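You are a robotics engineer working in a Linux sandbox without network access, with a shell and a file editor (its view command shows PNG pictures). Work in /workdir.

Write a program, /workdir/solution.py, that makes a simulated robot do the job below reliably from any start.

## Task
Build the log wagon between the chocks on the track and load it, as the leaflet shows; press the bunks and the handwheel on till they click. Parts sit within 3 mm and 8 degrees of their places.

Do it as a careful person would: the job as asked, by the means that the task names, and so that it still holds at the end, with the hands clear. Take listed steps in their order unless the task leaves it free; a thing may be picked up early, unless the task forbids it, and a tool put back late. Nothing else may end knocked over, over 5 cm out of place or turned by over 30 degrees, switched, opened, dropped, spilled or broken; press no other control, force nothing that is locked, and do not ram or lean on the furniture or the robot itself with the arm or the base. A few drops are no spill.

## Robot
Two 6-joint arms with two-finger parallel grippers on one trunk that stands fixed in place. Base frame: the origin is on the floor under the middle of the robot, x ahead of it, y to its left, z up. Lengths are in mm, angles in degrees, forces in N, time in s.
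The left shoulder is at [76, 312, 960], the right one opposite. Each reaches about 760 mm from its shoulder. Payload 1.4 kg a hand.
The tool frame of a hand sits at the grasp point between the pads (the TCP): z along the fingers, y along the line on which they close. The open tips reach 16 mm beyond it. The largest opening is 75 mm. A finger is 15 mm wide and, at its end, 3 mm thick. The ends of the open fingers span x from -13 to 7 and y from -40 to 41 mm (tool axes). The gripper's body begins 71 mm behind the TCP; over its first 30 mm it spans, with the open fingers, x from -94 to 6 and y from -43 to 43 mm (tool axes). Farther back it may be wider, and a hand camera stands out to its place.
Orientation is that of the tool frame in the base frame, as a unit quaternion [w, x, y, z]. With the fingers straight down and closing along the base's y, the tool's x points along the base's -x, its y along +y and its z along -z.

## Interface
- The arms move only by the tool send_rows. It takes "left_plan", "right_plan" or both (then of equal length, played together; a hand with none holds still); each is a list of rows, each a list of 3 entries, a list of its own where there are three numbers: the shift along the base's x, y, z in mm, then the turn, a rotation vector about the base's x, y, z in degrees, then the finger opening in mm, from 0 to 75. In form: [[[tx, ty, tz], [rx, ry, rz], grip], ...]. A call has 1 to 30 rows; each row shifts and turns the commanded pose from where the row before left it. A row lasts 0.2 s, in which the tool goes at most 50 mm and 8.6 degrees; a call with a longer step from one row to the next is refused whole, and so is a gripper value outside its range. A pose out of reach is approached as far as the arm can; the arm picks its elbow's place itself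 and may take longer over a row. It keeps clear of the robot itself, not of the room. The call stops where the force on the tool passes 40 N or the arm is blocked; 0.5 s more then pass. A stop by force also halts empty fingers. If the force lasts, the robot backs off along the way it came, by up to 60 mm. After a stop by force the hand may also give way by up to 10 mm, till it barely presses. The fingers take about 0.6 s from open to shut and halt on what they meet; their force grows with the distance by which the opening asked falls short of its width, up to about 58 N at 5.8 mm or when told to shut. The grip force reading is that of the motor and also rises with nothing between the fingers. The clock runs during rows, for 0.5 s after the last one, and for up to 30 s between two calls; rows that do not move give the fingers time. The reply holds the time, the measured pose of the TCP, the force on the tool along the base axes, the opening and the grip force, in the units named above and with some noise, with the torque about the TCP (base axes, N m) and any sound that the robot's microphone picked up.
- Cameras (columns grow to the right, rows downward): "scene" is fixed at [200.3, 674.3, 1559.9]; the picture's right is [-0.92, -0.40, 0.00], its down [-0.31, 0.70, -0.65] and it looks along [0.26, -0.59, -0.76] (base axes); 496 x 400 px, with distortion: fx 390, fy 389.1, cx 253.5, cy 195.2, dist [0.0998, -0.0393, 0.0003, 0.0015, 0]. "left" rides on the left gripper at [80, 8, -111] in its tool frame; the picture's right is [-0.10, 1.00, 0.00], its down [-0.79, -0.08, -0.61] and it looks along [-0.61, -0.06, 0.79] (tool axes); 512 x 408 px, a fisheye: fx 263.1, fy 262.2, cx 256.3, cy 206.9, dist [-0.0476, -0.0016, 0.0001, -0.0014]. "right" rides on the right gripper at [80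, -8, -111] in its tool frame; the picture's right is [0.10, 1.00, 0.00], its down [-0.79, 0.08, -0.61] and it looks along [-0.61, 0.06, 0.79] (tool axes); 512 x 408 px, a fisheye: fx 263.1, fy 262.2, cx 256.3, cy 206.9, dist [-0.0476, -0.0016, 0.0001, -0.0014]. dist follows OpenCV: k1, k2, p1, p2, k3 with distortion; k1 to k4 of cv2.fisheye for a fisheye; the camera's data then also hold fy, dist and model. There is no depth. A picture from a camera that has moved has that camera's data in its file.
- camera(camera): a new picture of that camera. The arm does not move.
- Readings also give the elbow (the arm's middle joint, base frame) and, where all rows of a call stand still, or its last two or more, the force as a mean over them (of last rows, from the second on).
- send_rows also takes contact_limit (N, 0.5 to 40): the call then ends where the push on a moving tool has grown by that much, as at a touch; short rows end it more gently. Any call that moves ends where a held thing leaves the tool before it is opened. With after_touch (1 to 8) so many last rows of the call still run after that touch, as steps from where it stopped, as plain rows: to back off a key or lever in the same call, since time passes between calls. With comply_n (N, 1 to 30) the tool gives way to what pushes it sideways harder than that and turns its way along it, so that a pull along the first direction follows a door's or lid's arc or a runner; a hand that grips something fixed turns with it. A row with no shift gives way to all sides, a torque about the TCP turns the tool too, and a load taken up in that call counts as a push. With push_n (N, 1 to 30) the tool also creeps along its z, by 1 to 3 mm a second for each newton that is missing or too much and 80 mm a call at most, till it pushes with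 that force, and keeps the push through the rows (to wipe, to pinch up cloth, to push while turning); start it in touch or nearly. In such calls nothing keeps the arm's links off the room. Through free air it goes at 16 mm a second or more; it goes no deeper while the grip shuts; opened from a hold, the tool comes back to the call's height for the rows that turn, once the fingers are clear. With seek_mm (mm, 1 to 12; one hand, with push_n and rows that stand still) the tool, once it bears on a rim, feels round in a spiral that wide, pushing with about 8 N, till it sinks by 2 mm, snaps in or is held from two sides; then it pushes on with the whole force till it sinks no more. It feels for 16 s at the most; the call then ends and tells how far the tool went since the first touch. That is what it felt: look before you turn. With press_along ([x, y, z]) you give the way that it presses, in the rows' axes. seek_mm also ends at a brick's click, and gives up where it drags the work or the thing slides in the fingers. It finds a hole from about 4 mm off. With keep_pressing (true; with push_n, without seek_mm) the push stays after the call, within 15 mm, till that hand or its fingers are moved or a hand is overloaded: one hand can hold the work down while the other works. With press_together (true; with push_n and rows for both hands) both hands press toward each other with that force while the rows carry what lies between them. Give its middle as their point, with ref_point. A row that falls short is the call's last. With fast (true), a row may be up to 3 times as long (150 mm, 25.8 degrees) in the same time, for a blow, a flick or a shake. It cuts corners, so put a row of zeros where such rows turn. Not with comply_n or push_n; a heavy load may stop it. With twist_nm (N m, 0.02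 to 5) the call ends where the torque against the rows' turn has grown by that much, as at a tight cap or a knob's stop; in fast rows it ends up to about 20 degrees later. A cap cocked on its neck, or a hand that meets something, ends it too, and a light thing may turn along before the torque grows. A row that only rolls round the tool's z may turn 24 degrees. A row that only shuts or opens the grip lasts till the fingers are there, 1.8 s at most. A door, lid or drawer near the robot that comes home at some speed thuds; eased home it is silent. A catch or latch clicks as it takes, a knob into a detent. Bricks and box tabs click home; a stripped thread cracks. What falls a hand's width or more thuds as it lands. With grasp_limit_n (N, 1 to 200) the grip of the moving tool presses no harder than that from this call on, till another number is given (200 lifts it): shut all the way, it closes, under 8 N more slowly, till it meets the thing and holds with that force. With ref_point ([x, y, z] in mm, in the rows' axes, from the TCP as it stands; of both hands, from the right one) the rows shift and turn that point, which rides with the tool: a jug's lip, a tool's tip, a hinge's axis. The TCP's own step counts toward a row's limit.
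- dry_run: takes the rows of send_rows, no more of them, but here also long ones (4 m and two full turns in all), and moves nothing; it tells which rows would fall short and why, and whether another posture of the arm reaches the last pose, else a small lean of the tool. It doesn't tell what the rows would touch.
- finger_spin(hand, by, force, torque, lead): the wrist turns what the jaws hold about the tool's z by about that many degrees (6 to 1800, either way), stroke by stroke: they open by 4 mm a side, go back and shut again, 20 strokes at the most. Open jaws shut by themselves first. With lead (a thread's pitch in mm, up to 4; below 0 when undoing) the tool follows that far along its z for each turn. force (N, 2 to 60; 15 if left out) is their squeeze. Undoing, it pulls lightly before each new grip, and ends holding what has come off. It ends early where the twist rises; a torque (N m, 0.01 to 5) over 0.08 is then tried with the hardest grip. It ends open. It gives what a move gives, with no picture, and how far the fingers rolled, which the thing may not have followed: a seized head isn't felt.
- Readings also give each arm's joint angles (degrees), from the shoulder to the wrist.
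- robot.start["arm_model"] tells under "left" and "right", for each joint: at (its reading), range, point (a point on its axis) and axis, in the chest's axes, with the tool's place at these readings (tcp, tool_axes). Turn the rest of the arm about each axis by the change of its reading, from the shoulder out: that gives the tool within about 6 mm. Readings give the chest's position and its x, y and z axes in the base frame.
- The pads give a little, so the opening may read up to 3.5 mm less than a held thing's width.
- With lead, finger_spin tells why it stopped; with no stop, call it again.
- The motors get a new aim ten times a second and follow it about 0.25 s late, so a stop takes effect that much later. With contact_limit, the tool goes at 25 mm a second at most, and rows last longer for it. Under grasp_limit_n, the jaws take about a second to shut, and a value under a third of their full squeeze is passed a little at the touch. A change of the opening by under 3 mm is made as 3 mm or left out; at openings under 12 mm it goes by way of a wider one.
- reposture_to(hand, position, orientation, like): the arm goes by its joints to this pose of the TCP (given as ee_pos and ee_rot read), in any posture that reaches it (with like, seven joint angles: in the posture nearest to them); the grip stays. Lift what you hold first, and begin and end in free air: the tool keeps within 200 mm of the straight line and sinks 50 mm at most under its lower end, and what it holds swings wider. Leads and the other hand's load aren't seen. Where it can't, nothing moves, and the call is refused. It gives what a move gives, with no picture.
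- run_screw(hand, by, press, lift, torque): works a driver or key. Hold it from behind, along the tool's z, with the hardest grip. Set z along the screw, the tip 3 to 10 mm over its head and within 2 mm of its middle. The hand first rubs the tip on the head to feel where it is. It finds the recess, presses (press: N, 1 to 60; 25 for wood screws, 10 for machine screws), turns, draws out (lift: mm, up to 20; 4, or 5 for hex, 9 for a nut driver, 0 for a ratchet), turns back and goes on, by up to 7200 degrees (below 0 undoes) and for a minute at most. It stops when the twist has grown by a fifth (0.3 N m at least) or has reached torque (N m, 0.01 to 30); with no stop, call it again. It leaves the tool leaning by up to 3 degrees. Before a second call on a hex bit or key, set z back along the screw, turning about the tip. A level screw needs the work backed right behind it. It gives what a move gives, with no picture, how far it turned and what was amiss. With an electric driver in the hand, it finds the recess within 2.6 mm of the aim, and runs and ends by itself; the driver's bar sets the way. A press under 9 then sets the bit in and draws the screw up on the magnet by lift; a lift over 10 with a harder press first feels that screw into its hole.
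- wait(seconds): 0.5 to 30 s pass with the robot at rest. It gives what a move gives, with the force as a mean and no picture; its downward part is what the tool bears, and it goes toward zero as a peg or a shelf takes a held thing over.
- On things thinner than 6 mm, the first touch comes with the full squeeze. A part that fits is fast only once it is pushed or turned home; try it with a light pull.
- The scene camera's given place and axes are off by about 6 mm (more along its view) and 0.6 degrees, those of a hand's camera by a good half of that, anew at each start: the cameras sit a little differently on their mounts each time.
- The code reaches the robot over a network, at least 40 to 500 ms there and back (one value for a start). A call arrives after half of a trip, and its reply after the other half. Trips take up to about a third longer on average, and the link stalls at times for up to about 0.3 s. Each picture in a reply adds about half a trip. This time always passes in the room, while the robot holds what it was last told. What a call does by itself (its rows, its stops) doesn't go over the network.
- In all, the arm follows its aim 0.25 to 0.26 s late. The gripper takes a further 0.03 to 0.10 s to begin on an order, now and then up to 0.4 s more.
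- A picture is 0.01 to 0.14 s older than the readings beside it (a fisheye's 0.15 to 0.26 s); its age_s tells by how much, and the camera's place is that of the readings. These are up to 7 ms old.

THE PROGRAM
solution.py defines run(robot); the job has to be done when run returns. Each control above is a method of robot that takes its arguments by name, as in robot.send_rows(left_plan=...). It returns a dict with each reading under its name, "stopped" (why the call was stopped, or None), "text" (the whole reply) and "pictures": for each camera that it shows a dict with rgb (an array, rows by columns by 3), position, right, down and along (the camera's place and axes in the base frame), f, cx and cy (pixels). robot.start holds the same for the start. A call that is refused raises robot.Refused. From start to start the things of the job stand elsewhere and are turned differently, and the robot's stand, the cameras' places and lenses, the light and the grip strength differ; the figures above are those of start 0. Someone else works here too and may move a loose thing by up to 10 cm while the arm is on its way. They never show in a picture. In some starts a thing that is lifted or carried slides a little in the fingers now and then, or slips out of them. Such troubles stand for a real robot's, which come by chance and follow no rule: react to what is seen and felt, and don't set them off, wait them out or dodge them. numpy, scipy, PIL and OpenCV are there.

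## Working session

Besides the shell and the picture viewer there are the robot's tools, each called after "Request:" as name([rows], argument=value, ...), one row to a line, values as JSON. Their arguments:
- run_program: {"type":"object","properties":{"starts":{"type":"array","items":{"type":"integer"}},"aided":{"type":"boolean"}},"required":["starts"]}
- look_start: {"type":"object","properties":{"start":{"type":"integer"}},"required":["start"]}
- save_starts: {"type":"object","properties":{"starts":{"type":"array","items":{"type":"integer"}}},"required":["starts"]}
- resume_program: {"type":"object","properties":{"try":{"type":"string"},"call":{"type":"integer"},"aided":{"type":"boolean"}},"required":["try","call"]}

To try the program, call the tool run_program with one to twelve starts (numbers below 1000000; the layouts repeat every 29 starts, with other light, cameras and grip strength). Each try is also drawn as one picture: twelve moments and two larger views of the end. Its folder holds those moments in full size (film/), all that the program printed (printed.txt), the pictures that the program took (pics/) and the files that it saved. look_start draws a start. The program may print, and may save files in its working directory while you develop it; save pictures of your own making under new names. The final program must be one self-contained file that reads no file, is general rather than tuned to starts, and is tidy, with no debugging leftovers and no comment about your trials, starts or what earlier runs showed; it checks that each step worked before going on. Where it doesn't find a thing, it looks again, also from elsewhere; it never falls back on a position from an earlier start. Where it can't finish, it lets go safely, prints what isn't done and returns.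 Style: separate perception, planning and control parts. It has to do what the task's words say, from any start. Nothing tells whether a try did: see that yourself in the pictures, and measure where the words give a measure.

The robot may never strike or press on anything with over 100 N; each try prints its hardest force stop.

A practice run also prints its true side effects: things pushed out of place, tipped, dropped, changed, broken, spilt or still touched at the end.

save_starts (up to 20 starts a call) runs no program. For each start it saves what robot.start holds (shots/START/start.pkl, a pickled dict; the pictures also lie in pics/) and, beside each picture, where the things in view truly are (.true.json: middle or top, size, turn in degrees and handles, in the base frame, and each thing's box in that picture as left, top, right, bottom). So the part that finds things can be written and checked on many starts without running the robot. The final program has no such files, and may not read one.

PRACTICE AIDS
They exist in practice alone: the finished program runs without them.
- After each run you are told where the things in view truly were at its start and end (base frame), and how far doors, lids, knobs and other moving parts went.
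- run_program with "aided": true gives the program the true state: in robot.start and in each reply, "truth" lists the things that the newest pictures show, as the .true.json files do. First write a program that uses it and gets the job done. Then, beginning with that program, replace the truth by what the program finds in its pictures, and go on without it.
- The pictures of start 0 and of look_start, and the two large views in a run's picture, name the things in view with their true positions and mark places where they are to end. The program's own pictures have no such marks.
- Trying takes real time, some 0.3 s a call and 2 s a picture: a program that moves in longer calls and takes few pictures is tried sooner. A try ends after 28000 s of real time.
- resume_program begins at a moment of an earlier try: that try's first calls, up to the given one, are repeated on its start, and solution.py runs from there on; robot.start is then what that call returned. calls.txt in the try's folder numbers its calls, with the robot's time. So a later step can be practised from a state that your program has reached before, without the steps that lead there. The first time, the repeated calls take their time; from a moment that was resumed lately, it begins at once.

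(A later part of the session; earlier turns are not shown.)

```bash
cd /workdir && ls && wc -l src/* dev/* && cat dev/mk.sh && cat src/00_head.py src/05_solids.py
```

```text
__pycache__
dev
pics
runs
shots
solution.py
src
start0
v
    99 src/00_head.py
   153 src/05_solids.py
   176 src/10_camera.py
    52 src/12_fingers.py
   145 src/15_fit.py
    57 src/16_register.py
   160 src/20_parts.py
   200 src/22_find.py
    47 src/24_scene.py
   144 src/30_arm.py
   157 src/40_paths.py
    76 src/42_grasps.py
   166 src/50_hand.py
   115 src/60_worker.py
    30 src/62_place.py
    18 dev/cam0.py
    38 dev/cols.py
    43 dev/data.py
    62 dev/dbg.py
     2 dev/ef.sh
    33 dev/evalfind.py
    26 dev/ex1.py
    21 dev/ex2.py
    36 dev/ex3.py
    22 dev/ex4.py
    47 dev/ex5.py
    33 dev/ex6.py
    29 dev/ex7.py
    11 dev/ex8.py
    77 dev/ex_base.py
    41 dev/fitarm.py
    27 dev/gt.py
    29 dev/kin0.py
     3 dev/load.py
    69 dev/m_finger.py
    15 dev/m_frame.py
    40 dev/m_rest.py
     7 dev/mk.sh
     8 dev/mont.py
    12 dev/ov.py
     9 dev/poses007.pkl
    27 dev/reg.py
    20 dev/reg2.py
    23 dev/surv.py
    54 dev/v7.py
  2659 total
#!/bin/bash
cd /workdir; python - "$@" <<'P'
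import glob,sys
parts=[open(f).read().strip('\n') for f in sorted(glob.glob('src/*.py'))+sys.argv[1:]]
open('solution.py','w').write('\n\n\n'.join(parts)+'\n')
P
python -m py_compile solution.py && wc -l solution.py
"""Builds the log wagon on the chocked track and loads it, as the leaflet shows.

Perception registers each hand picture to the grid of the cutting mat and fits models of the parts to it.
Planning chooses grasps that the arms can reach at both the pick and the place, clear of everything else.
Control drives the soft arms by their readings and checks each step. Lengths in mm, angles in degrees.
"""
import collections
import copy
import itertools

import cv2
import numpy as np
from scipy import linalg, ndimage
from scipy.spatial.transform import Rotation

# ======================================================================================================
# Geometry
# ======================================================================================================

EX, EY, EZ = np.eye(3)
SIDES = (-1, 1)


def unit(v):
    v = np.asarray(v, float)
    return v / (np.linalg.norm(v, axis=-1, keepdims=True) + 1e-12)


def turn(rotvec_rad):
    return cv2.Rodrigues(np.asarray(rotvec_rad, float))[0]


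def turns(axis, radians):
    """Rotation matrices about one unit axis, for an array of angles."""
    cross = np.cross(np.eye(3), axis)
    angle = np.asarray(radians, float)[..., None, None]
    return np.eye(3) + np.sin(angle) * cross + (1 - np.cos(angle)) * (cross @ cross)


def about(axis, degrees):
    return turn(unit(axis) * np.radians(degrees))


def rotvec(rot):
    return Rotation.from_matrix(rot).as_rotvec()


def pose(position=(0, 0, 0), rot=None):
    t = np.eye(4)
    t[:3, 3] = position
    if rot is not None:
        t[:3, :3] = rot
    return t


def flat_pose(x, y, z, yaw=0.0):
    return pose((x, y, z), about(EZ, yaw))


def spun(axis, degrees):
    return pose(rot=about(axis, degrees))


def inverse(t):
    return pose(-t[:3, :3].T @ t[:3, 3], t[:3, :3].T)


def apply(t, points):
    return np.asarray(points, float) @ t[:3, :3].T + t[:3, 3]


def shifted(t, shift):
    return pose(t[:3, 3] + shift, t[:3, :3])


def nudged(t, step):
    """The pose shifted by step[:3] and turned about its own origin by the rotation vector step[3:] (rad)."""
    return pose(t[:3, 3] + step[:3], turn(step[3:]) @ t[:3, :3])


def difference(a, b):
    """The step that nudges pose b into pose a."""
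    return np.r_[a[:3, 3] - b[:3, 3], rotvec(a[:3, :3] @ b[:3, :3].T)]


def gap(a, b):
    """Distance (mm) and angle (degrees) between two poses."""
    step = difference(a, b)
    return np.linalg.norm(step[:3]), np.degrees(np.linalg.norm(step[3:]))


def yaw_of(t):
    return np.degrees(np.arctan2(t[1, 0], t[0, 0]))


def wrapped(value, period=360.0):
    return (value + period / 2) % period - period / 2


class Solids:
    """A body made of boxes and cylinders (round about their own z)."""

    def __init__(self, poses=(), halves=(), round_=()):
        self.poses = np.array(poses, float).reshape(-1, 4, 4)
        self.halves = np.array(halves, float).reshape(-1, 3)
        self.round = np.array(round_, bool).reshape(-1)

    def __add__(self, other):
        return Solids(np.concatenate([self.poses, other.poses]), np.concatenate([self.halves, other.halves]),
                      np.concatenate([self.round, other.round]))

    def __len__(self):
        return len(self.round)

    def at(self, t):
        return Solids(t @ self.poses, self.halves, self.round)

    def near(self, point, radius):
        keep = self.distances(np.array([point]))[0] < radius
        return Solids(self.poses[keep], self.halves[keep], self.round[keep])

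    def _local(self, points):
        rots = self.poses[:, :3, :3]
        flat = points @ rots.transpose(1, 0, 2).reshape(3, -1)
        return flat.reshape(len(points), -1, 3) - np.einsum("mi,mij->mj", self.poses[:, :3, 3], rots)

    def distances(self, points):
        """Signed distance of each point from each solid."""
        local = self._local(points)
        over = np.abs(local) - self.halves
        over[:, self.round, 0] = np.hypot(local[:, self.round, 0], local[:, self.round, 1]) - self.halves[self.round, 0]
        over[:, self.round, 1] = -1e3
        return np.sqrt((np.maximum(over, 0) ** 2).sum(2)) + np.minimum(over.max(2), 0)

    def distance(self, points):
        return self.distances(points).min(1) if len(self) else np.full(len(points), 1e3)

    def hides(self, points, eye, skin=0.25):
        """Whether the line of sight from the eye to each point passes through the body."""
        if not len(self) or not len(points):
            return np.zeros(len(points), bool)
        start, half = self._local(points), self.halves - skin
        step = self._local(eye[None]) - start
        step[np.abs(step) < 1e-9] = 1e-9
        a, b = (-half - start) / step, (half - start) / step
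        enter, leave = np.minimum(a, b).max(2), np.maximum(a, b).min(2)
        s, d = start[:, self.round, :2], step[:, self.round, :2]
        dd, sd = (d * d).sum(2), (s * d).sum(2)
        square = sd * sd - dd * ((s * s).sum(2) - half[self.round, 0] ** 2)
        root = np.sqrt(np.maximum(square, 0))
        enter[:, self.round] = np.maximum(enter[:, self.round], np.where(square > 0, (-sd - root) / dd, 2))
        leave[:, self.round] = np.minimum(leave[:, self.round], (-sd + root) / dd)
        return ((enter < leave) & (leave > 0) & (enter < 1)).any(1)


def box(x, y, z):
    """A box between the given (low, high) bounds."""
    low, high = np.sort(np.array([x, y, z], float), 1).T
    return Solids([pose((low + high) / 2)], [(high - low) / 2], [False])


def cylinder(a, b, radius):
    a, b = np.array(a, float), np.array(b, float)
    z = unit(b - a)
    x = unit(np.cross(EY if abs(z[1]) < 0.9 else EZ, z))
    return Solids([pose((a + b) / 2, np.array([x, np.cross(z, x), z]).T)],
                  [(radius, radius, np.linalg.norm(b - a) / 2)], [True])


def union(bodies):
    return sum(bodies, Solids())


def spaced(half, step):
    count = max(2, int(round(2 * half / step)))
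    return ((np.arange(count) + 0.5) / count * 2 - 1) * half


def circle(centre, radius, step, rot=np.eye(3)):
    """Points round a circle about rot's z, and their outward normals."""
    angle = spaced(np.pi, min(step / radius, 0.45))
    outward = np.c_[np.cos(angle), np.sin(angle), 0 * angle] @ rot.T
    return centre + radius * outward, outward


def sharp_edges(body, step):
    """Points on the solids' sharp edges, each with the normals of its two faces."""
    found = []
    for t, half, is_round in zip(body.poses, body.halves, body.round):
        axes = t[:3, :3].T
        for sign in (-1, 1) if is_round else ():
            points, outward = circle(t[:3, 3] + sign * half[2] * axes[2], half[0], step, t[:3, :3])
            found.append(np.stack(np.broadcast_arrays(points, outward, sign * axes[2]), 1))
        for k, a, b in () if is_round else itertools.product(range(3), (-1, 1), (-1, 1)):
            i, j = (k + 1) % 3, (k + 2) % 3
            points = t[:3, 3] + a * half[i] * axes[i] + b * half[j] * axes[j] + np.outer(spaced(half[k], step), axes[k])
            found.append(np.stack(np.broadcast_arrays(points, a * axes[i], b * axes[j]), 1))
    return np.concatenate(found)


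def thinned(points, count):
    """So many of the points, spread evenly."""
    chosen, room = [], np.linalg.norm(points - points.mean(0), axis=1) + 1e3
    for _ in range(min(count, len(points))):
        chosen.append(points[room.argmax()])
        room = np.minimum(room, np.linalg.norm(points - chosen[-1], axis=1))
    return np.array(chosen)


class Shape:
    """A rigid thing as the cameras see it: its body, and the lines that show on it."""

    def __init__(self, body, step=3.0, drawn=None, rings=()):
        self.body, self.step = body, step
        self.drawn = body if drawn is None else drawn
        edges = sharp_edges(self.drawn, step)
        point, one, other = edges.transpose(1, 0, 2)
        free = [body.distance(point + 0.3 * (a * one + b * other)) > 0 for a, b in ((1, -1), (-1, 1), (1, 1))]
        self.kept = (free[0] == free[1]) & free[2]
        edges = edges[self.kept]
        lines = [np.stack([edges[:, 0], np.cross(edges[:, 1], edges[:, 2]), edges[:, 1], edges[:, 2]], 1)]
        for centre, radius, normal in rings:
            rot = cylinder((0, 0, 0), normal, 1).poses[0, :3, :3]
            points, outward = circle(np.array(centre, float), radius, step / 2, rot)
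            lines.append(np.stack(np.broadcast_arrays(points, np.cross(rot[:, 2], outward), rot[:, 2], rot[:, 2]), 1))
        self.lines = np.concatenate(lines)
        self.hull = sharp_edges(body, 8.0)[:, 0]
        shafts = [t[:3, 3] + np.outer(spaced(half[2], 10), t[:3, 2]) + side * half[0] * t[:3, k]
                  for t, half in zip(body.poses[body.round], body.halves[body.round]) for k in (0, 1) for side in SIDES]
        self.skin = thinned(np.concatenate([self.hull, *shafts]), 90)

    def outline(self, eye):
        """Points and directions of the lines that the eye (given in the shape's axes) sees."""
        points, tangents, one, other = self.lines.transpose(1, 0, 2)
        sight = unit(eye - points)
        facing = np.maximum((sight * one).sum(1), (sight * other).sum(1)) > 0.1
        points, tangents = [points[facing]], [tangents[facing]]
        for t, half in zip(self.drawn.poses[self.drawn.round], self.drawn.halves[self.drawn.round]):
            x, y, _ = (eye - t[:3, 3]) @ t[:3, :3]
            if half[2] < 1.5 or np.hypot(x, y) < 1.5 * half[0]:
                continue
            along = spaced(half[2], self.step)
            for side in (-1, 1):
                angle = np.arctan2(y, x) + side * np.arccos(half[0] / np.hypot(x, y))
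                rim = t[:3, 3] + half[0] * (np.cos(angle) * t[:3, 0] + np.sin(angle) * t[:3, 1])
                points.append(rim + np.outer(along, t[:3, 2]))
                tangents.append(np.tile(t[:3, 2], (len(along), 1)))
        points, tangents = np.concatenate(points), np.concatenate(tangents)
        seen = ~self.body.hides(points, eye) & (np.abs((unit(eye - points) * tangents).sum(1)) < 0.95)
        return points[seen], tangents[seen]
```

```bash
cd /workdir && cat src/10_camera.py src/12_fingers.py
```

```text
# ======================================================================================================
# Perception: pictures, and where they were taken from
# ======================================================================================================

MAT_Z = 742.0
GRID = 50.0


class Lens:
    def __init__(self, picture):
        self.focal = np.array([picture["f"], picture.get("fy", picture["f"])], float)
        self.centre = np.array([picture["cx"], picture["cy"]], float)
        self.dist = np.array(picture.get("dist", np.zeros(5)), float)
        self.fisheye = picture.get("model") == "fisheye"
        self.height, self.width = picture["rgb"].shape[:2]
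        u, v = np.meshgrid(np.arange(self.width), np.arange(self.height))
        self.pixel_rays = self.rays(np.stack([u, v], -1).reshape(-1, 2)).reshape(self.height, self.width, 3)

    def _radial(self, t):
        d, t2 = self.dist, t * t
        return t * (1 + t2 * (d[0] + t2 * (d[1] + t2 * (d[2] + t2 * d[3]))))

    def project(self, points):
        """Pixels of points given in the camera's axes."""
        if self.fisheye:
            r = np.hypot(points[..., 0], points[..., 1]) + 1e-9
            scale = self._radial(np.minimum(np.arctan2(r, points[..., 2]), 1.6)) / r
            return points[..., :2] * scale[..., None] * self.focal + self.centre
        depth = np.maximum(points[..., 2], 1.0)
        a, b, d = points[..., 0] / depth, points[..., 1] / depth, self.dist
        r2 = np.minimum(a * a + b * b, 1.5)
        k = 1 + r2 * (d[0] + r2 * (d[1] + r2 * d[4]))
        x = a * k + 2 * d[2] * a * b + d[3] * (r2 + 2 * a * a)
        y = b * k + d[2] * (r2 + 2 * b * b) + 2 * d[3] * a * b
        return np.stack([x, y], -1) * self.focal + self.centre

    def rays(self, pixels):
        """Unit rays, in the camera's axes, through pixels."""
        xy = (np.asarray(pixels, float) - self.centre) / self.focal
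        if self.fisheye:
            r = np.linalg.norm(xy, axis=-1) + 1e-9
            angles = np.linspace(0, 1.6, 800)
            t = np.interp(r, self._radial(angles), angles)
            return np.c_[xy * (np.sin(t) / r)[:, None], np.cos(t)]
        flat = cv2.undistortPoints(xy.reshape(-1, 1, 2), np.eye(3), self.dist)[:, 0]
        return unit(np.c_[flat, np.ones(len(flat))])


class View:
    """One picture with the camera's pose in the room."""

    def __init__(self, picture, lens, opening):
        self.lens, self.fingers = lens, Fingers(opening)
        self.mount, self.covariance, self.share = np.eye(4), np.eye(6), 0.0
        self.paints, self.sight, self.screens = None, None, Solids()
        self.rgb = np.ascontiguousarray(picture["rgb"])
        axes = np.array([picture["right"], picture["down"], picture["along"]], float).T
        self.pose = pose(picture["position"], Rotation.from_matrix(axes).as_matrix())
        self.tone = cv2.GaussianBlur(self.rgb.astype(np.float32), (0, 0), 0.6)
        self.noise = 0.4 + 1.2 * float(np.median(np.abs(np.diff(self.tone[60:340, 100:400], axis=1))))
        smooth = cv2.GaussianBlur(self.rgb.astype(np.float32), (0, 0), 1.0) + 4
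        red, green, blue = np.log(smooth).transpose(2, 0, 1)
        mat = (green - red > 0.17) & (green - blue > 0.03) & (smooth[..., 1] > 28)
        self.mat = cv2.morphologyEx(mat.astype(np.uint8), cv2.MORPH_OPEN, np.ones((3, 3), np.uint8)) > 0

    def project(self, points):
        return self.lens.project((np.asarray(points, float) - self.pose[:3, 3]) @ self.pose[:3, :3])

    def shows(self, pixels):
        inside = (pixels > 5).all(-1) & (pixels < [self.lens.width - 6, self.lens.height - 6]).all(-1)
        return inside & (np.linalg.norm((pixels - self.lens.centre) / self.lens.focal, axis=-1) < 0.96)

    @property
    def tool(self):
        return self.pose @ inverse(self.mount)

    def doubt(self, point):
        """How far off (mm) the view may see a point, because of its own pose's error."""
        lever = np.c_[np.eye(3), np.cross(point - self.pose[:3, 3], np.eye(3))]
        return np.sqrt(np.trace(lever @ self.covariance @ lever.T))

    def fingers_hide(self, points):
        return self.fingers.hide(apply(inverse(self.tool), points), self.mount[:3, 3])

    def on_plane(self, pixels, z):
        rays = self.lens.rays(pixels) @ self.pose[:3, :3].T
        return self.pose[:3, 3] + rays * ((z - self.pose[2, 3]) / np.minimum(rays[:, 2], -1e-3))[:, None]


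def grid_marks(view):
    """Points on the mat's light lines: their rays, the rays' change along the line, and their weights."""
    closed = cv2.morphologyEx(view.mat.astype(np.uint8), cv2.MORPH_CLOSE, np.ones((3, 3), np.uint8))
    inner = cv2.erode(closed, np.ones((9, 9), np.uint8), borderValue=0) > 0
    if inner.sum() < 1500:
        return None
    light = np.log(view.rgb.astype(np.float32) @ np.float32([0.45, 0.35, 0.2]) + 6)
    smooth = cv2.GaussianBlur(light, (0, 0), 1.1)
    gx, gy = (cv2.Sobel(smooth, cv2.CV_32F, *d, ksize=1) / 2 for d in ((1, 0), (0, 1)))
    xx, yy = (cv2.Sobel(smooth, cv2.CV_32F, *d, ksize=1) for d in ((2, 0), (0, 2)))
    xy = cv2.Sobel(gx, cv2.CV_32F, 0, 1, ksize=1) / 2
    tensor = [cv2.GaussianBlur(a * inner, (0, 0), 3.0) for a in (gx * gx, gx * gy, gy * gy)]
    across = 0.5 * np.arctan2(2 * tensor[1], tensor[0] - tensor[2])
    clean = np.hypot(2 * tensor[1], tensor[0] - tensor[2]) / (tensor[0] + tensor[2] + 1e-12)
    c, s = np.cos(across), np.sin(across)
    bend = -(xx * c * c + 2 * xy * c * s + yy * s * s)
    offset = (gx * c + gy * s) / np.maximum(bend, 1e-6)
    noise = 1.48 * np.median(np.abs(bend[inner]))
    v, u = np.nonzero(inner & (bend > 2.5 * noise) & (np.abs(offset) < 0.6) & (clean > 0.45))
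    if len(u) < 80:
        return None
    normal = np.c_[c[v, u], s[v, u]]
    pixels = np.c_[u, v] + normal * offset[v, u, None]
    rays = view.lens.rays(pixels)
    along = view.lens.rays(pixels + normal[:, ::-1] * [-1, 1]) - rays
    return rays, unit(along), np.minimum(bend[v, u] / (5 * noise), 1.0) * clean[v, u]


def level_by_lines(marks, rot):
    """The camera's turn that makes the marks run along the mat's two axes."""
    rays, along, weight = marks
    planes = np.cross(rays, along)
    for width in (0.2, 0.12, 0.08, 0.05, 0.04, 0.03):
        n, r = planes @ rot.T, rays @ rot.T
        lever = np.sqrt(1.001 - r[:, :2] ** 2)
        axis = np.argmin(np.abs(n[:, :2]) / lever, 1)
        rows = np.arange(len(n))
        error = n[rows, axis] / lever[rows, axis]
        jac = np.cross(n, np.eye(3)[axis]) / lever[rows, axis, None]
        w = weight * (r[:, 2] < -0.25) / (1 + (error / width) ** 2) ** 2
        rot = turn(-np.linalg.solve(jac.T @ (jac * w[:, None]) + 0.5 * np.eye(3), jac.T @ (w * error))) @ rot
    return rot


def fit_grid(marks, camera, origin, widths, expected, prior):
    """Fits the camera's pose so that the marks fall on the grid's lines.

    Gives the pose, the information that the marks add and the share of the marks that agree."""
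    rays, along, weight = marks
    rows = np.arange(len(rays))
    for width in widths:
        r = rays @ camera[:3, :3].T
        n = np.cross(r, along @ camera[:3, :3].T)
        runs = np.argmin(np.abs(n[:, :2]) / np.sqrt(1.001 - r[:, :2] ** 2), 1)
        reach = (MAT_Z - camera[2, 3]) / np.minimum(r[:, 2], -0.05)
        level = (camera[:3, 3] + r * reach[:, None])[rows, 1 - runs] - origin[1 - runs]
        slope = np.eye(3)[1 - runs] - EZ * (r[rows, 1 - runs] / np.minimum(r[:, 2], -0.05))[:, None]
        per_pixel = np.linalg.norm(slope, axis=1) * reach / 260
        error = wrapped(level, GRID) / per_pixel
        jac = np.c_[slope, np.cross(r * reach[:, None], slope)] / per_pixel[:, None]
        usable = weight * (per_pixel < 4.0) * (r[:, 2] < -0.2)
        w = usable * np.clip(1 - (error / (3 * width)) ** 2, 0, 1) ** 2
        information = jac.T @ (jac * w[:, None])
        pull = prior @ difference(camera, expected)
        camera = nudged(camera, -np.linalg.solve(information + prior, jac.T @ (w * error) + pull))
    return camera, information, (usable * (np.abs(error) < 0.8)).sum() / (usable.sum() + 20)


def search_grid(marks, camera, origin):
    """A first guess of the camera's place over the grid, and of the grid's origin if that is not known."""
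    rays, along, weight = marks
    r = rays @ camera[:3, :3].T
    n = np.cross(r, along @ camera[:3, :3].T)
    runs = np.argmin(np.abs(n[:, :2]) / np.sqrt(1.001 - r[:, :2] ** 2), 1)
    flat = r[:, :2] / -np.minimum(r[:, 2], -0.05)[:, None]
    weight = weight / (1 + (flat ** 2).sum(1)) ** 1.5
    heights = camera[2, 3] - MAT_Z + np.arange(-22, 22.1, 1.0)
    waves = np.stack([np.exp(2j * np.pi / GRID * np.outer(heights, flat[runs != k, k])) @ weight[runs != k]
                      for k in (0, 1)], 1)
    best = np.argmax(np.abs(waves).sum(1))
    line = camera[:2, 3] + np.angle(waves[best]) * GRID / (2 * np.pi)
    if origin is None:
        origin = line
    shift = np.r_[wrapped(origin - line, GRID), MAT_Z + heights[best] - camera[2, 3]]
    return shifted(camera, shift), origin


class Fingers:
    """The two fingers as their own camera sees them, in the tool's axes."""

    # Straight stretches of a finger's silhouette: two ends as (x, distance from the pad's plane, z), and a count.
    STRETCHES = (((-10.7, -0.1, 9.0), (-30.5, 0.85, -12.2), 14), ((6.7, 3.1, 11.6), (6.4, 6.9, -9.5), 8),
                 ((6.3, 8.9, -15.8), (6.4, 19.8, -42.2), 10), ((5.9, 1.1, 15.5), (5.9, 1.4, 15.5), 2))
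    # The finger's section at several z: the x of its slanted edge, and its thickness.
    Z = (-62.0, -52.0, -42.0, -27.0, -12.0, 11.0, 16.0)
    BACK = (-95.0, -95.0, -77.0, -50.0, -31.0, -9.5, -4.5)
    THICK = (26.0, 24.0, 20.0, 13.6, 7.4, 3.2, 2.4)
    FRONT = 6.5

    def __init__(self, opening):
        self.opening = opening

    @property
    def body(self):
        levels = (16, 11, 4, -4, -12, -20, -27, -35, -42, -52, -62)
        return union(box((np.interp((a + b) / 2, self.Z, self.BACK), self.FRONT),
                         side * (self.opening / 2 + np.array([0, np.interp((a + b) / 2, self.Z, self.THICK)])), (a, b))
                     for a, b in zip(levels, levels[1:]) for side in SIDES)

    def outline(self, eye):
        points, tangents = [], []
        for side, (a, b, count) in itertools.product((-1, 1), self.STRETCHES):
            a, b = (np.array([x, side * (y + self.opening / 2), z]) for x, y, z in (a, b))
            points.append(np.linspace(a, b, count))
            tangents.append(np.tile(unit(b - a), (count, 1)))
        return np.concatenate(points), np.concatenate(tangents)

    def hide(self, points, eye, margin=1.2):
        """Whether the fingers or the gripper's body stand between the eye and each point."""
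        hidden = np.zeros(len(points), bool)
        if not len(points):
            return hidden
        sight = points - eye
        with np.errstate(divide="ignore", invalid="ignore"):
            shares = [(self.FRONT - eye[0]) / sight[:, 0]]
            shares += [(side * (self.opening / 2 + 0.3) - eye[1]) / sight[:, 1] for side in (-1, 1)]
            for k, share in enumerate(shares):
                x, y, z = (eye + share[:, None] * sight).T
                ahead = (share > 0) & (share < 1)
                pad = margin if k == 0 else 0.0
                off = np.abs(y) - self.opening / 2
                hidden |= (ahead & (z < self.Z[-1] + margin) & (x < self.FRONT + margin) & (off > -pad)
                           & (x > np.interp(z, self.Z, self.BACK) - 3 * margin)
                           & (off < np.interp(z, self.Z, self.THICK) + margin))
                if k == 0:
                    hidden |= ahead & (z < self.Z[0] + 4) & (np.abs(y) < self.opening / 2 + 40)
        return hidden | (sight[:, 2] < -0.5 * sight[:, 0])
```

```bash
cd /workdir && cat src/15_fit.py src/16_register.py
```

```text
# ======================================================================================================
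# Perception: fitting shapes to the edges in pictures
# ======================================================================================================

def sample(image, pixels):
    """The image's values at an array of pixels that has two dimensions."""
    pixels = pixels.astype(np.float32)
    return cv2.remap(image, pixels[..., 0], pixels[..., 1], cv2.INTER_LINEAR, borderMode=cv2.BORDER_REPLICATE)


def in_picture(view, points, tangents):
    """Pixels and unit normals of lines in the picture, and which of them the picture shows."""
    pixels = view.project(points)
    normals = unit(view.project(points + 0.5 * tangents) - pixels)[:, ::-1] * [-1, 1]
    return pixels, normals, view.shows(pixels)


def nearest_edges(view, pixels, normals, reach):
    """How far along each normal the likeliest edge lies (px), and how clear it is (0 to 1)."""
    offsets = np.arange(-reach - 1, reach + 1.01, 0.5)
    line = pixels[:, None] + offsets[:, None] * normals[:, None]
    side = normals[:, None, ::-1] * [-1, 1]
    profile = sum(sample(view.tone, line + k * side) for k in (-1, 0, 1)) / 3
    slope = np.linalg.norm(profile[:, 2:] - profile[:, :-2], axis=2)
    strength = slope / (0.03 * profile[:, 1:-1].mean(2) + view.noise)
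    offsets, middle = offsets[2:-2], slope[:, 1:-1]
    peak = (middle >= slope[:, :-2]) & (middle > slope[:, 2:])
    merit = peak * np.sqrt(strength[:, 1:-1]) * np.exp(-(offsets / reach) ** 2)
    best, rows = merit.argmax(1), np.arange(len(pixels))
    a, b, c = slope[rows, best], slope[rows, best + 1], slope[rows, best + 2]
    fine = 0.25 * (a - c) / np.minimum(a - 2 * b + c, -1e-6)
    clear = np.clip((strength[rows, best + 1] - 0.7) / 1.8, 0, 1) * (merit[rows, best] > 0)
    return offsets[best] + np.clip(fine, -0.3, 0.3), clear


def pixel_jacobian(view, points, pixels, normals, pivot):
    """How far lines move along their normals (px) when their points are nudged about the pivot."""
    moved = view.project(points[:, None] + 0.1 * np.eye(3)) - pixels[:, None]
    gradient = (moved * normals[:, None]).sum(2) / 0.1
    return np.c_[gradient, np.cross(points - pivot, gradient)]


def visible_lines(shape, t, view, screens=Solids()):
    """The lines of a shape at pose t that the view shows: points, pixels and normals."""
    eye = view.pose[:3, 3]
    points, tangents = shape.outline(apply(inverse(t), eye))
    points, tangents = apply(t, points), tangents @ t[:3, :3].T
    pixels, normals, shown = in_picture(view, points, tangents)
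    if not isinstance(shape, Fingers):
        shown &= ~view.fingers_hide(points)
        shown[shown] = ~(view.screens + screens).hides(points[shown], eye, skin=-0.4)
    return points[shown], pixels[shown], normals[shown]


def spread_prior(spread, rot=np.eye(3)):
    """Information matrix from standard deviations (mm, degrees) along the axes of rot."""
    weights = 1 / (np.array(spread, float) * [1, 1, 1, *[np.pi / 180] * 3]) ** 2
    both = np.kron(np.eye(2), rot)
    return both @ np.diag(weights) @ both.T


class Fit:
    """A fitted pose, with the share of the shape's lines that the pictures bear out."""

    def __init__(self, t, support=0.0, count=0, information=np.zeros((6, 6))):
        self.pose, self.support, self.count, self.information = t, support, count, information


def edge_terms(shape, t, view, reach, screens):
    """For each visible line: how it moves with the shape, how far off its edge lies, and how clear that is."""
    points, pixels, normals = visible_lines(shape, t, view, screens)
    if not len(points):
        return np.zeros((0, 6)), np.zeros(0), np.zeros(0)
    return pixel_jacobian(view, points, pixels, normals, t[:3, 3]), *nearest_edges(view, pixels, normals, reach)


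def support(jac, offset, clear, step):
    return (clear * np.exp(-((offset - jac @ step) / 0.8) ** 2)).sum() / (len(offset) + 5)


def robust_step(jac, offset, clear, reach, prior, pull):
    """The step that brings the lines onto their edges, the information gained, and the lines' support."""
    step = np.zeros(len(prior))
    for width in (reach, 0.5 * reach, 0.3 * reach):
        weight = clear / (1 + ((offset - jac @ step) / width) ** 2) ** 2
        information = jac.T @ (jac * weight[:, None])
        step = np.linalg.solve(information + prior, jac.T @ (weight * offset) + pull)
    return step, information, support(jac, offset, clear, step)


def fit_shape(shape, t, views, prior, reaches=(5, 4, 3, 2, 1.5, 1.5), screens=Solids(), anchor=None):
    """Moves the shape onto the edges of the views, held by the prior at the anchor (or where it began)."""
    anchor = t if anchor is None else anchor
    result = Fit(t)
    for reach in reaches:
        jac, offset, clear = map(np.concatenate, zip(*(edge_terms(shape, t, view, reach, screens) for view in views)))
        if len(offset) < 8:
            return Fit(t)
        step, information, share = robust_step(jac, offset, clear, reach, prior, prior @ difference(anchor, t))
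        t = nudged(t, step)
        result = Fit(t, share, len(offset), information)
    return result


def adjust(priors, views, screens, reaches=(5, 4, 3, 2, 1.5, 1.5)):
    """Moves things and cameras together until the things' lines lie on the pictures' edges.

    priors tells for each thing how firmly it is held to its place on its carrier, which may be a view or
    another of the things. Gives each thing's Fit; the views get their new poses and covariances."""
    nodes = [*views, *priors]
    part = {node: slice(6 * k, 6 * k + 6) for k, node in enumerate(nodes)}
    prior = linalg.block_diag(*(np.linalg.inv(view.covariance) for view in views), *priors.values())
    anchors = {view: view.pose for view in views} | {thing: thing.own for thing in priors}

    def motion(node, point):
        """How the unknowns move what rides with a node, as a nudge about a point."""
        matrix = np.zeros((6, len(prior)))
        while node is not None:
            if node in part:
                matrix[:, part[node]] = np.eye(6)
                matrix[:3, part[node]][:, 3:] = np.cross(point - node.pose[:3, 3], np.eye(3))
            node = getattr(node, "carrier", None)
        return matrix

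    for reach in reaches:
        terms = {}
        for thing, view in itertools.product(priors, views):
            t = thing.pose
            jac, offset, clear = edge_terms(thing.kind.shape, t, view, reach, screens[thing])
            terms[thing, view] = jac @ (motion(thing, t[:3, 3]) - motion(view, t[:3, 3])), offset, clear
        pull = np.concatenate([difference(node.pose @ inverse(getattr(node, "own", node.pose)) @ anchors[node], node.pose)
                               for node in nodes])
        step, information, _ = robust_step(*map(np.concatenate, zip(*terms.values())), reach, prior, prior @ pull)
        for node in nodes:
            node.pose = nudged(node.pose, step[part[node]])
    covariance = np.linalg.inv(information + prior)
    for view in views:
        own = np.linalg.inv(view.covariance)
        view.covariance = combined(own, np.linalg.inv(covariance[part[view], part[view]]) - own)
    fits = {}
    for thing in priors:
        shown = [terms[thing, view] for view in views]
        fits[thing] = Fit(thing.pose, support(*map(np.concatenate, zip(*shown)), step), sum(len(term[1]) for term in shown))
        fits[thing].each = [(round(support(*term, step), 2), len(term[1])) for term in shown]
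    return fits
# ======================================================================================================
# Perception: placing each picture in the room
# ======================================================================================================

STEADY = np.diag(np.r_[[0.12] * 3, np.radians([0.03] * 3)] ** 2)


def measure_mount(views, nominal):
    """The camera's pose on the gripper, from the fingers' silhouettes; None if they don't show well."""
    fits, prior = [], spread_prior([4, 4, 4, 0.2, 0.2, 0.2])
    in_tool = [copy.copy(view) for view in views]
    for view in in_tool:
        view.pose = nominal
    for across, down in itertools.product((-4, 0, 4), repeat=2):
        first = pose(nominal[:3, :2] @ [across, down])
        fits.append(fit_shape(views[0].fingers, first, in_tool, prior, anchor=np.eye(4)))
    best = max(fits, key=lambda fit: fit.support)
    return inverse(best.pose) @ nominal if best.support > 0.5 else None


def combined(prior, information):
    """The covariance left by a prior and a picture, no picture being trusted beyond its own steadiness."""
    return np.linalg.inv(prior + np.linalg.solve(np.eye(6) + information @ STEADY, information))


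def register(view, expected, covariance, origin):
    """Places the view by the mat's grid, or else where it was expected. Gives the grid's origin, if known."""
    def turned_to(rot):
        twist = rotvec(rot @ expected[:3, :3].T)
        return nudged(expected, covariance[:, 3:] @ np.linalg.solve(covariance[3:, 3:], twist))

    view.pose, view.covariance, view.share = expected, covariance, 0.0
    marks = grid_marks(view)
    if marks is None:
        return origin
    widths, prior, fits = (4, 3, 2, 1.5, 1, 0.7, 0.5, 0.5), np.linalg.inv(covariance), []
    if origin is not None:
        fits.append((*fit_grid(marks, expected, origin, widths, expected, prior), origin))
    if not fits or fits[0][2] < 0.75:
        levelled = level_by_lines(marks, expected[:3, :3])
        for rot in (levelled, *(about(axis, 2.5 * s) @ levelled for axis in (EX, EY) for s in (-1, 1))):
            guess, corner = search_grid(marks, turned_to(rot), origin)
            fits.append((*fit_grid(marks, guess, corner, widths, guess, prior / 4), corner))
            if fits[-1][2] > 0.75:
                break
    camera, information, share, corner = max(fits, key=lambda fit: fit[2])
    slip = (turned_to(camera[:3, :3]) - camera)[:2, 3]
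    if origin is None:
        corner = corner + slip
    else:
        slip -= wrapped(slip, GRID)
    camera = shifted(camera, np.r_[slip, 0])
    surprise = difference(camera, expected)
    if share < 0.6 or surprise @ prior @ surprise > 150:
        return origin
    view.pose, view.covariance, view.share = camera, combined(prior, information), share
    return corner
```

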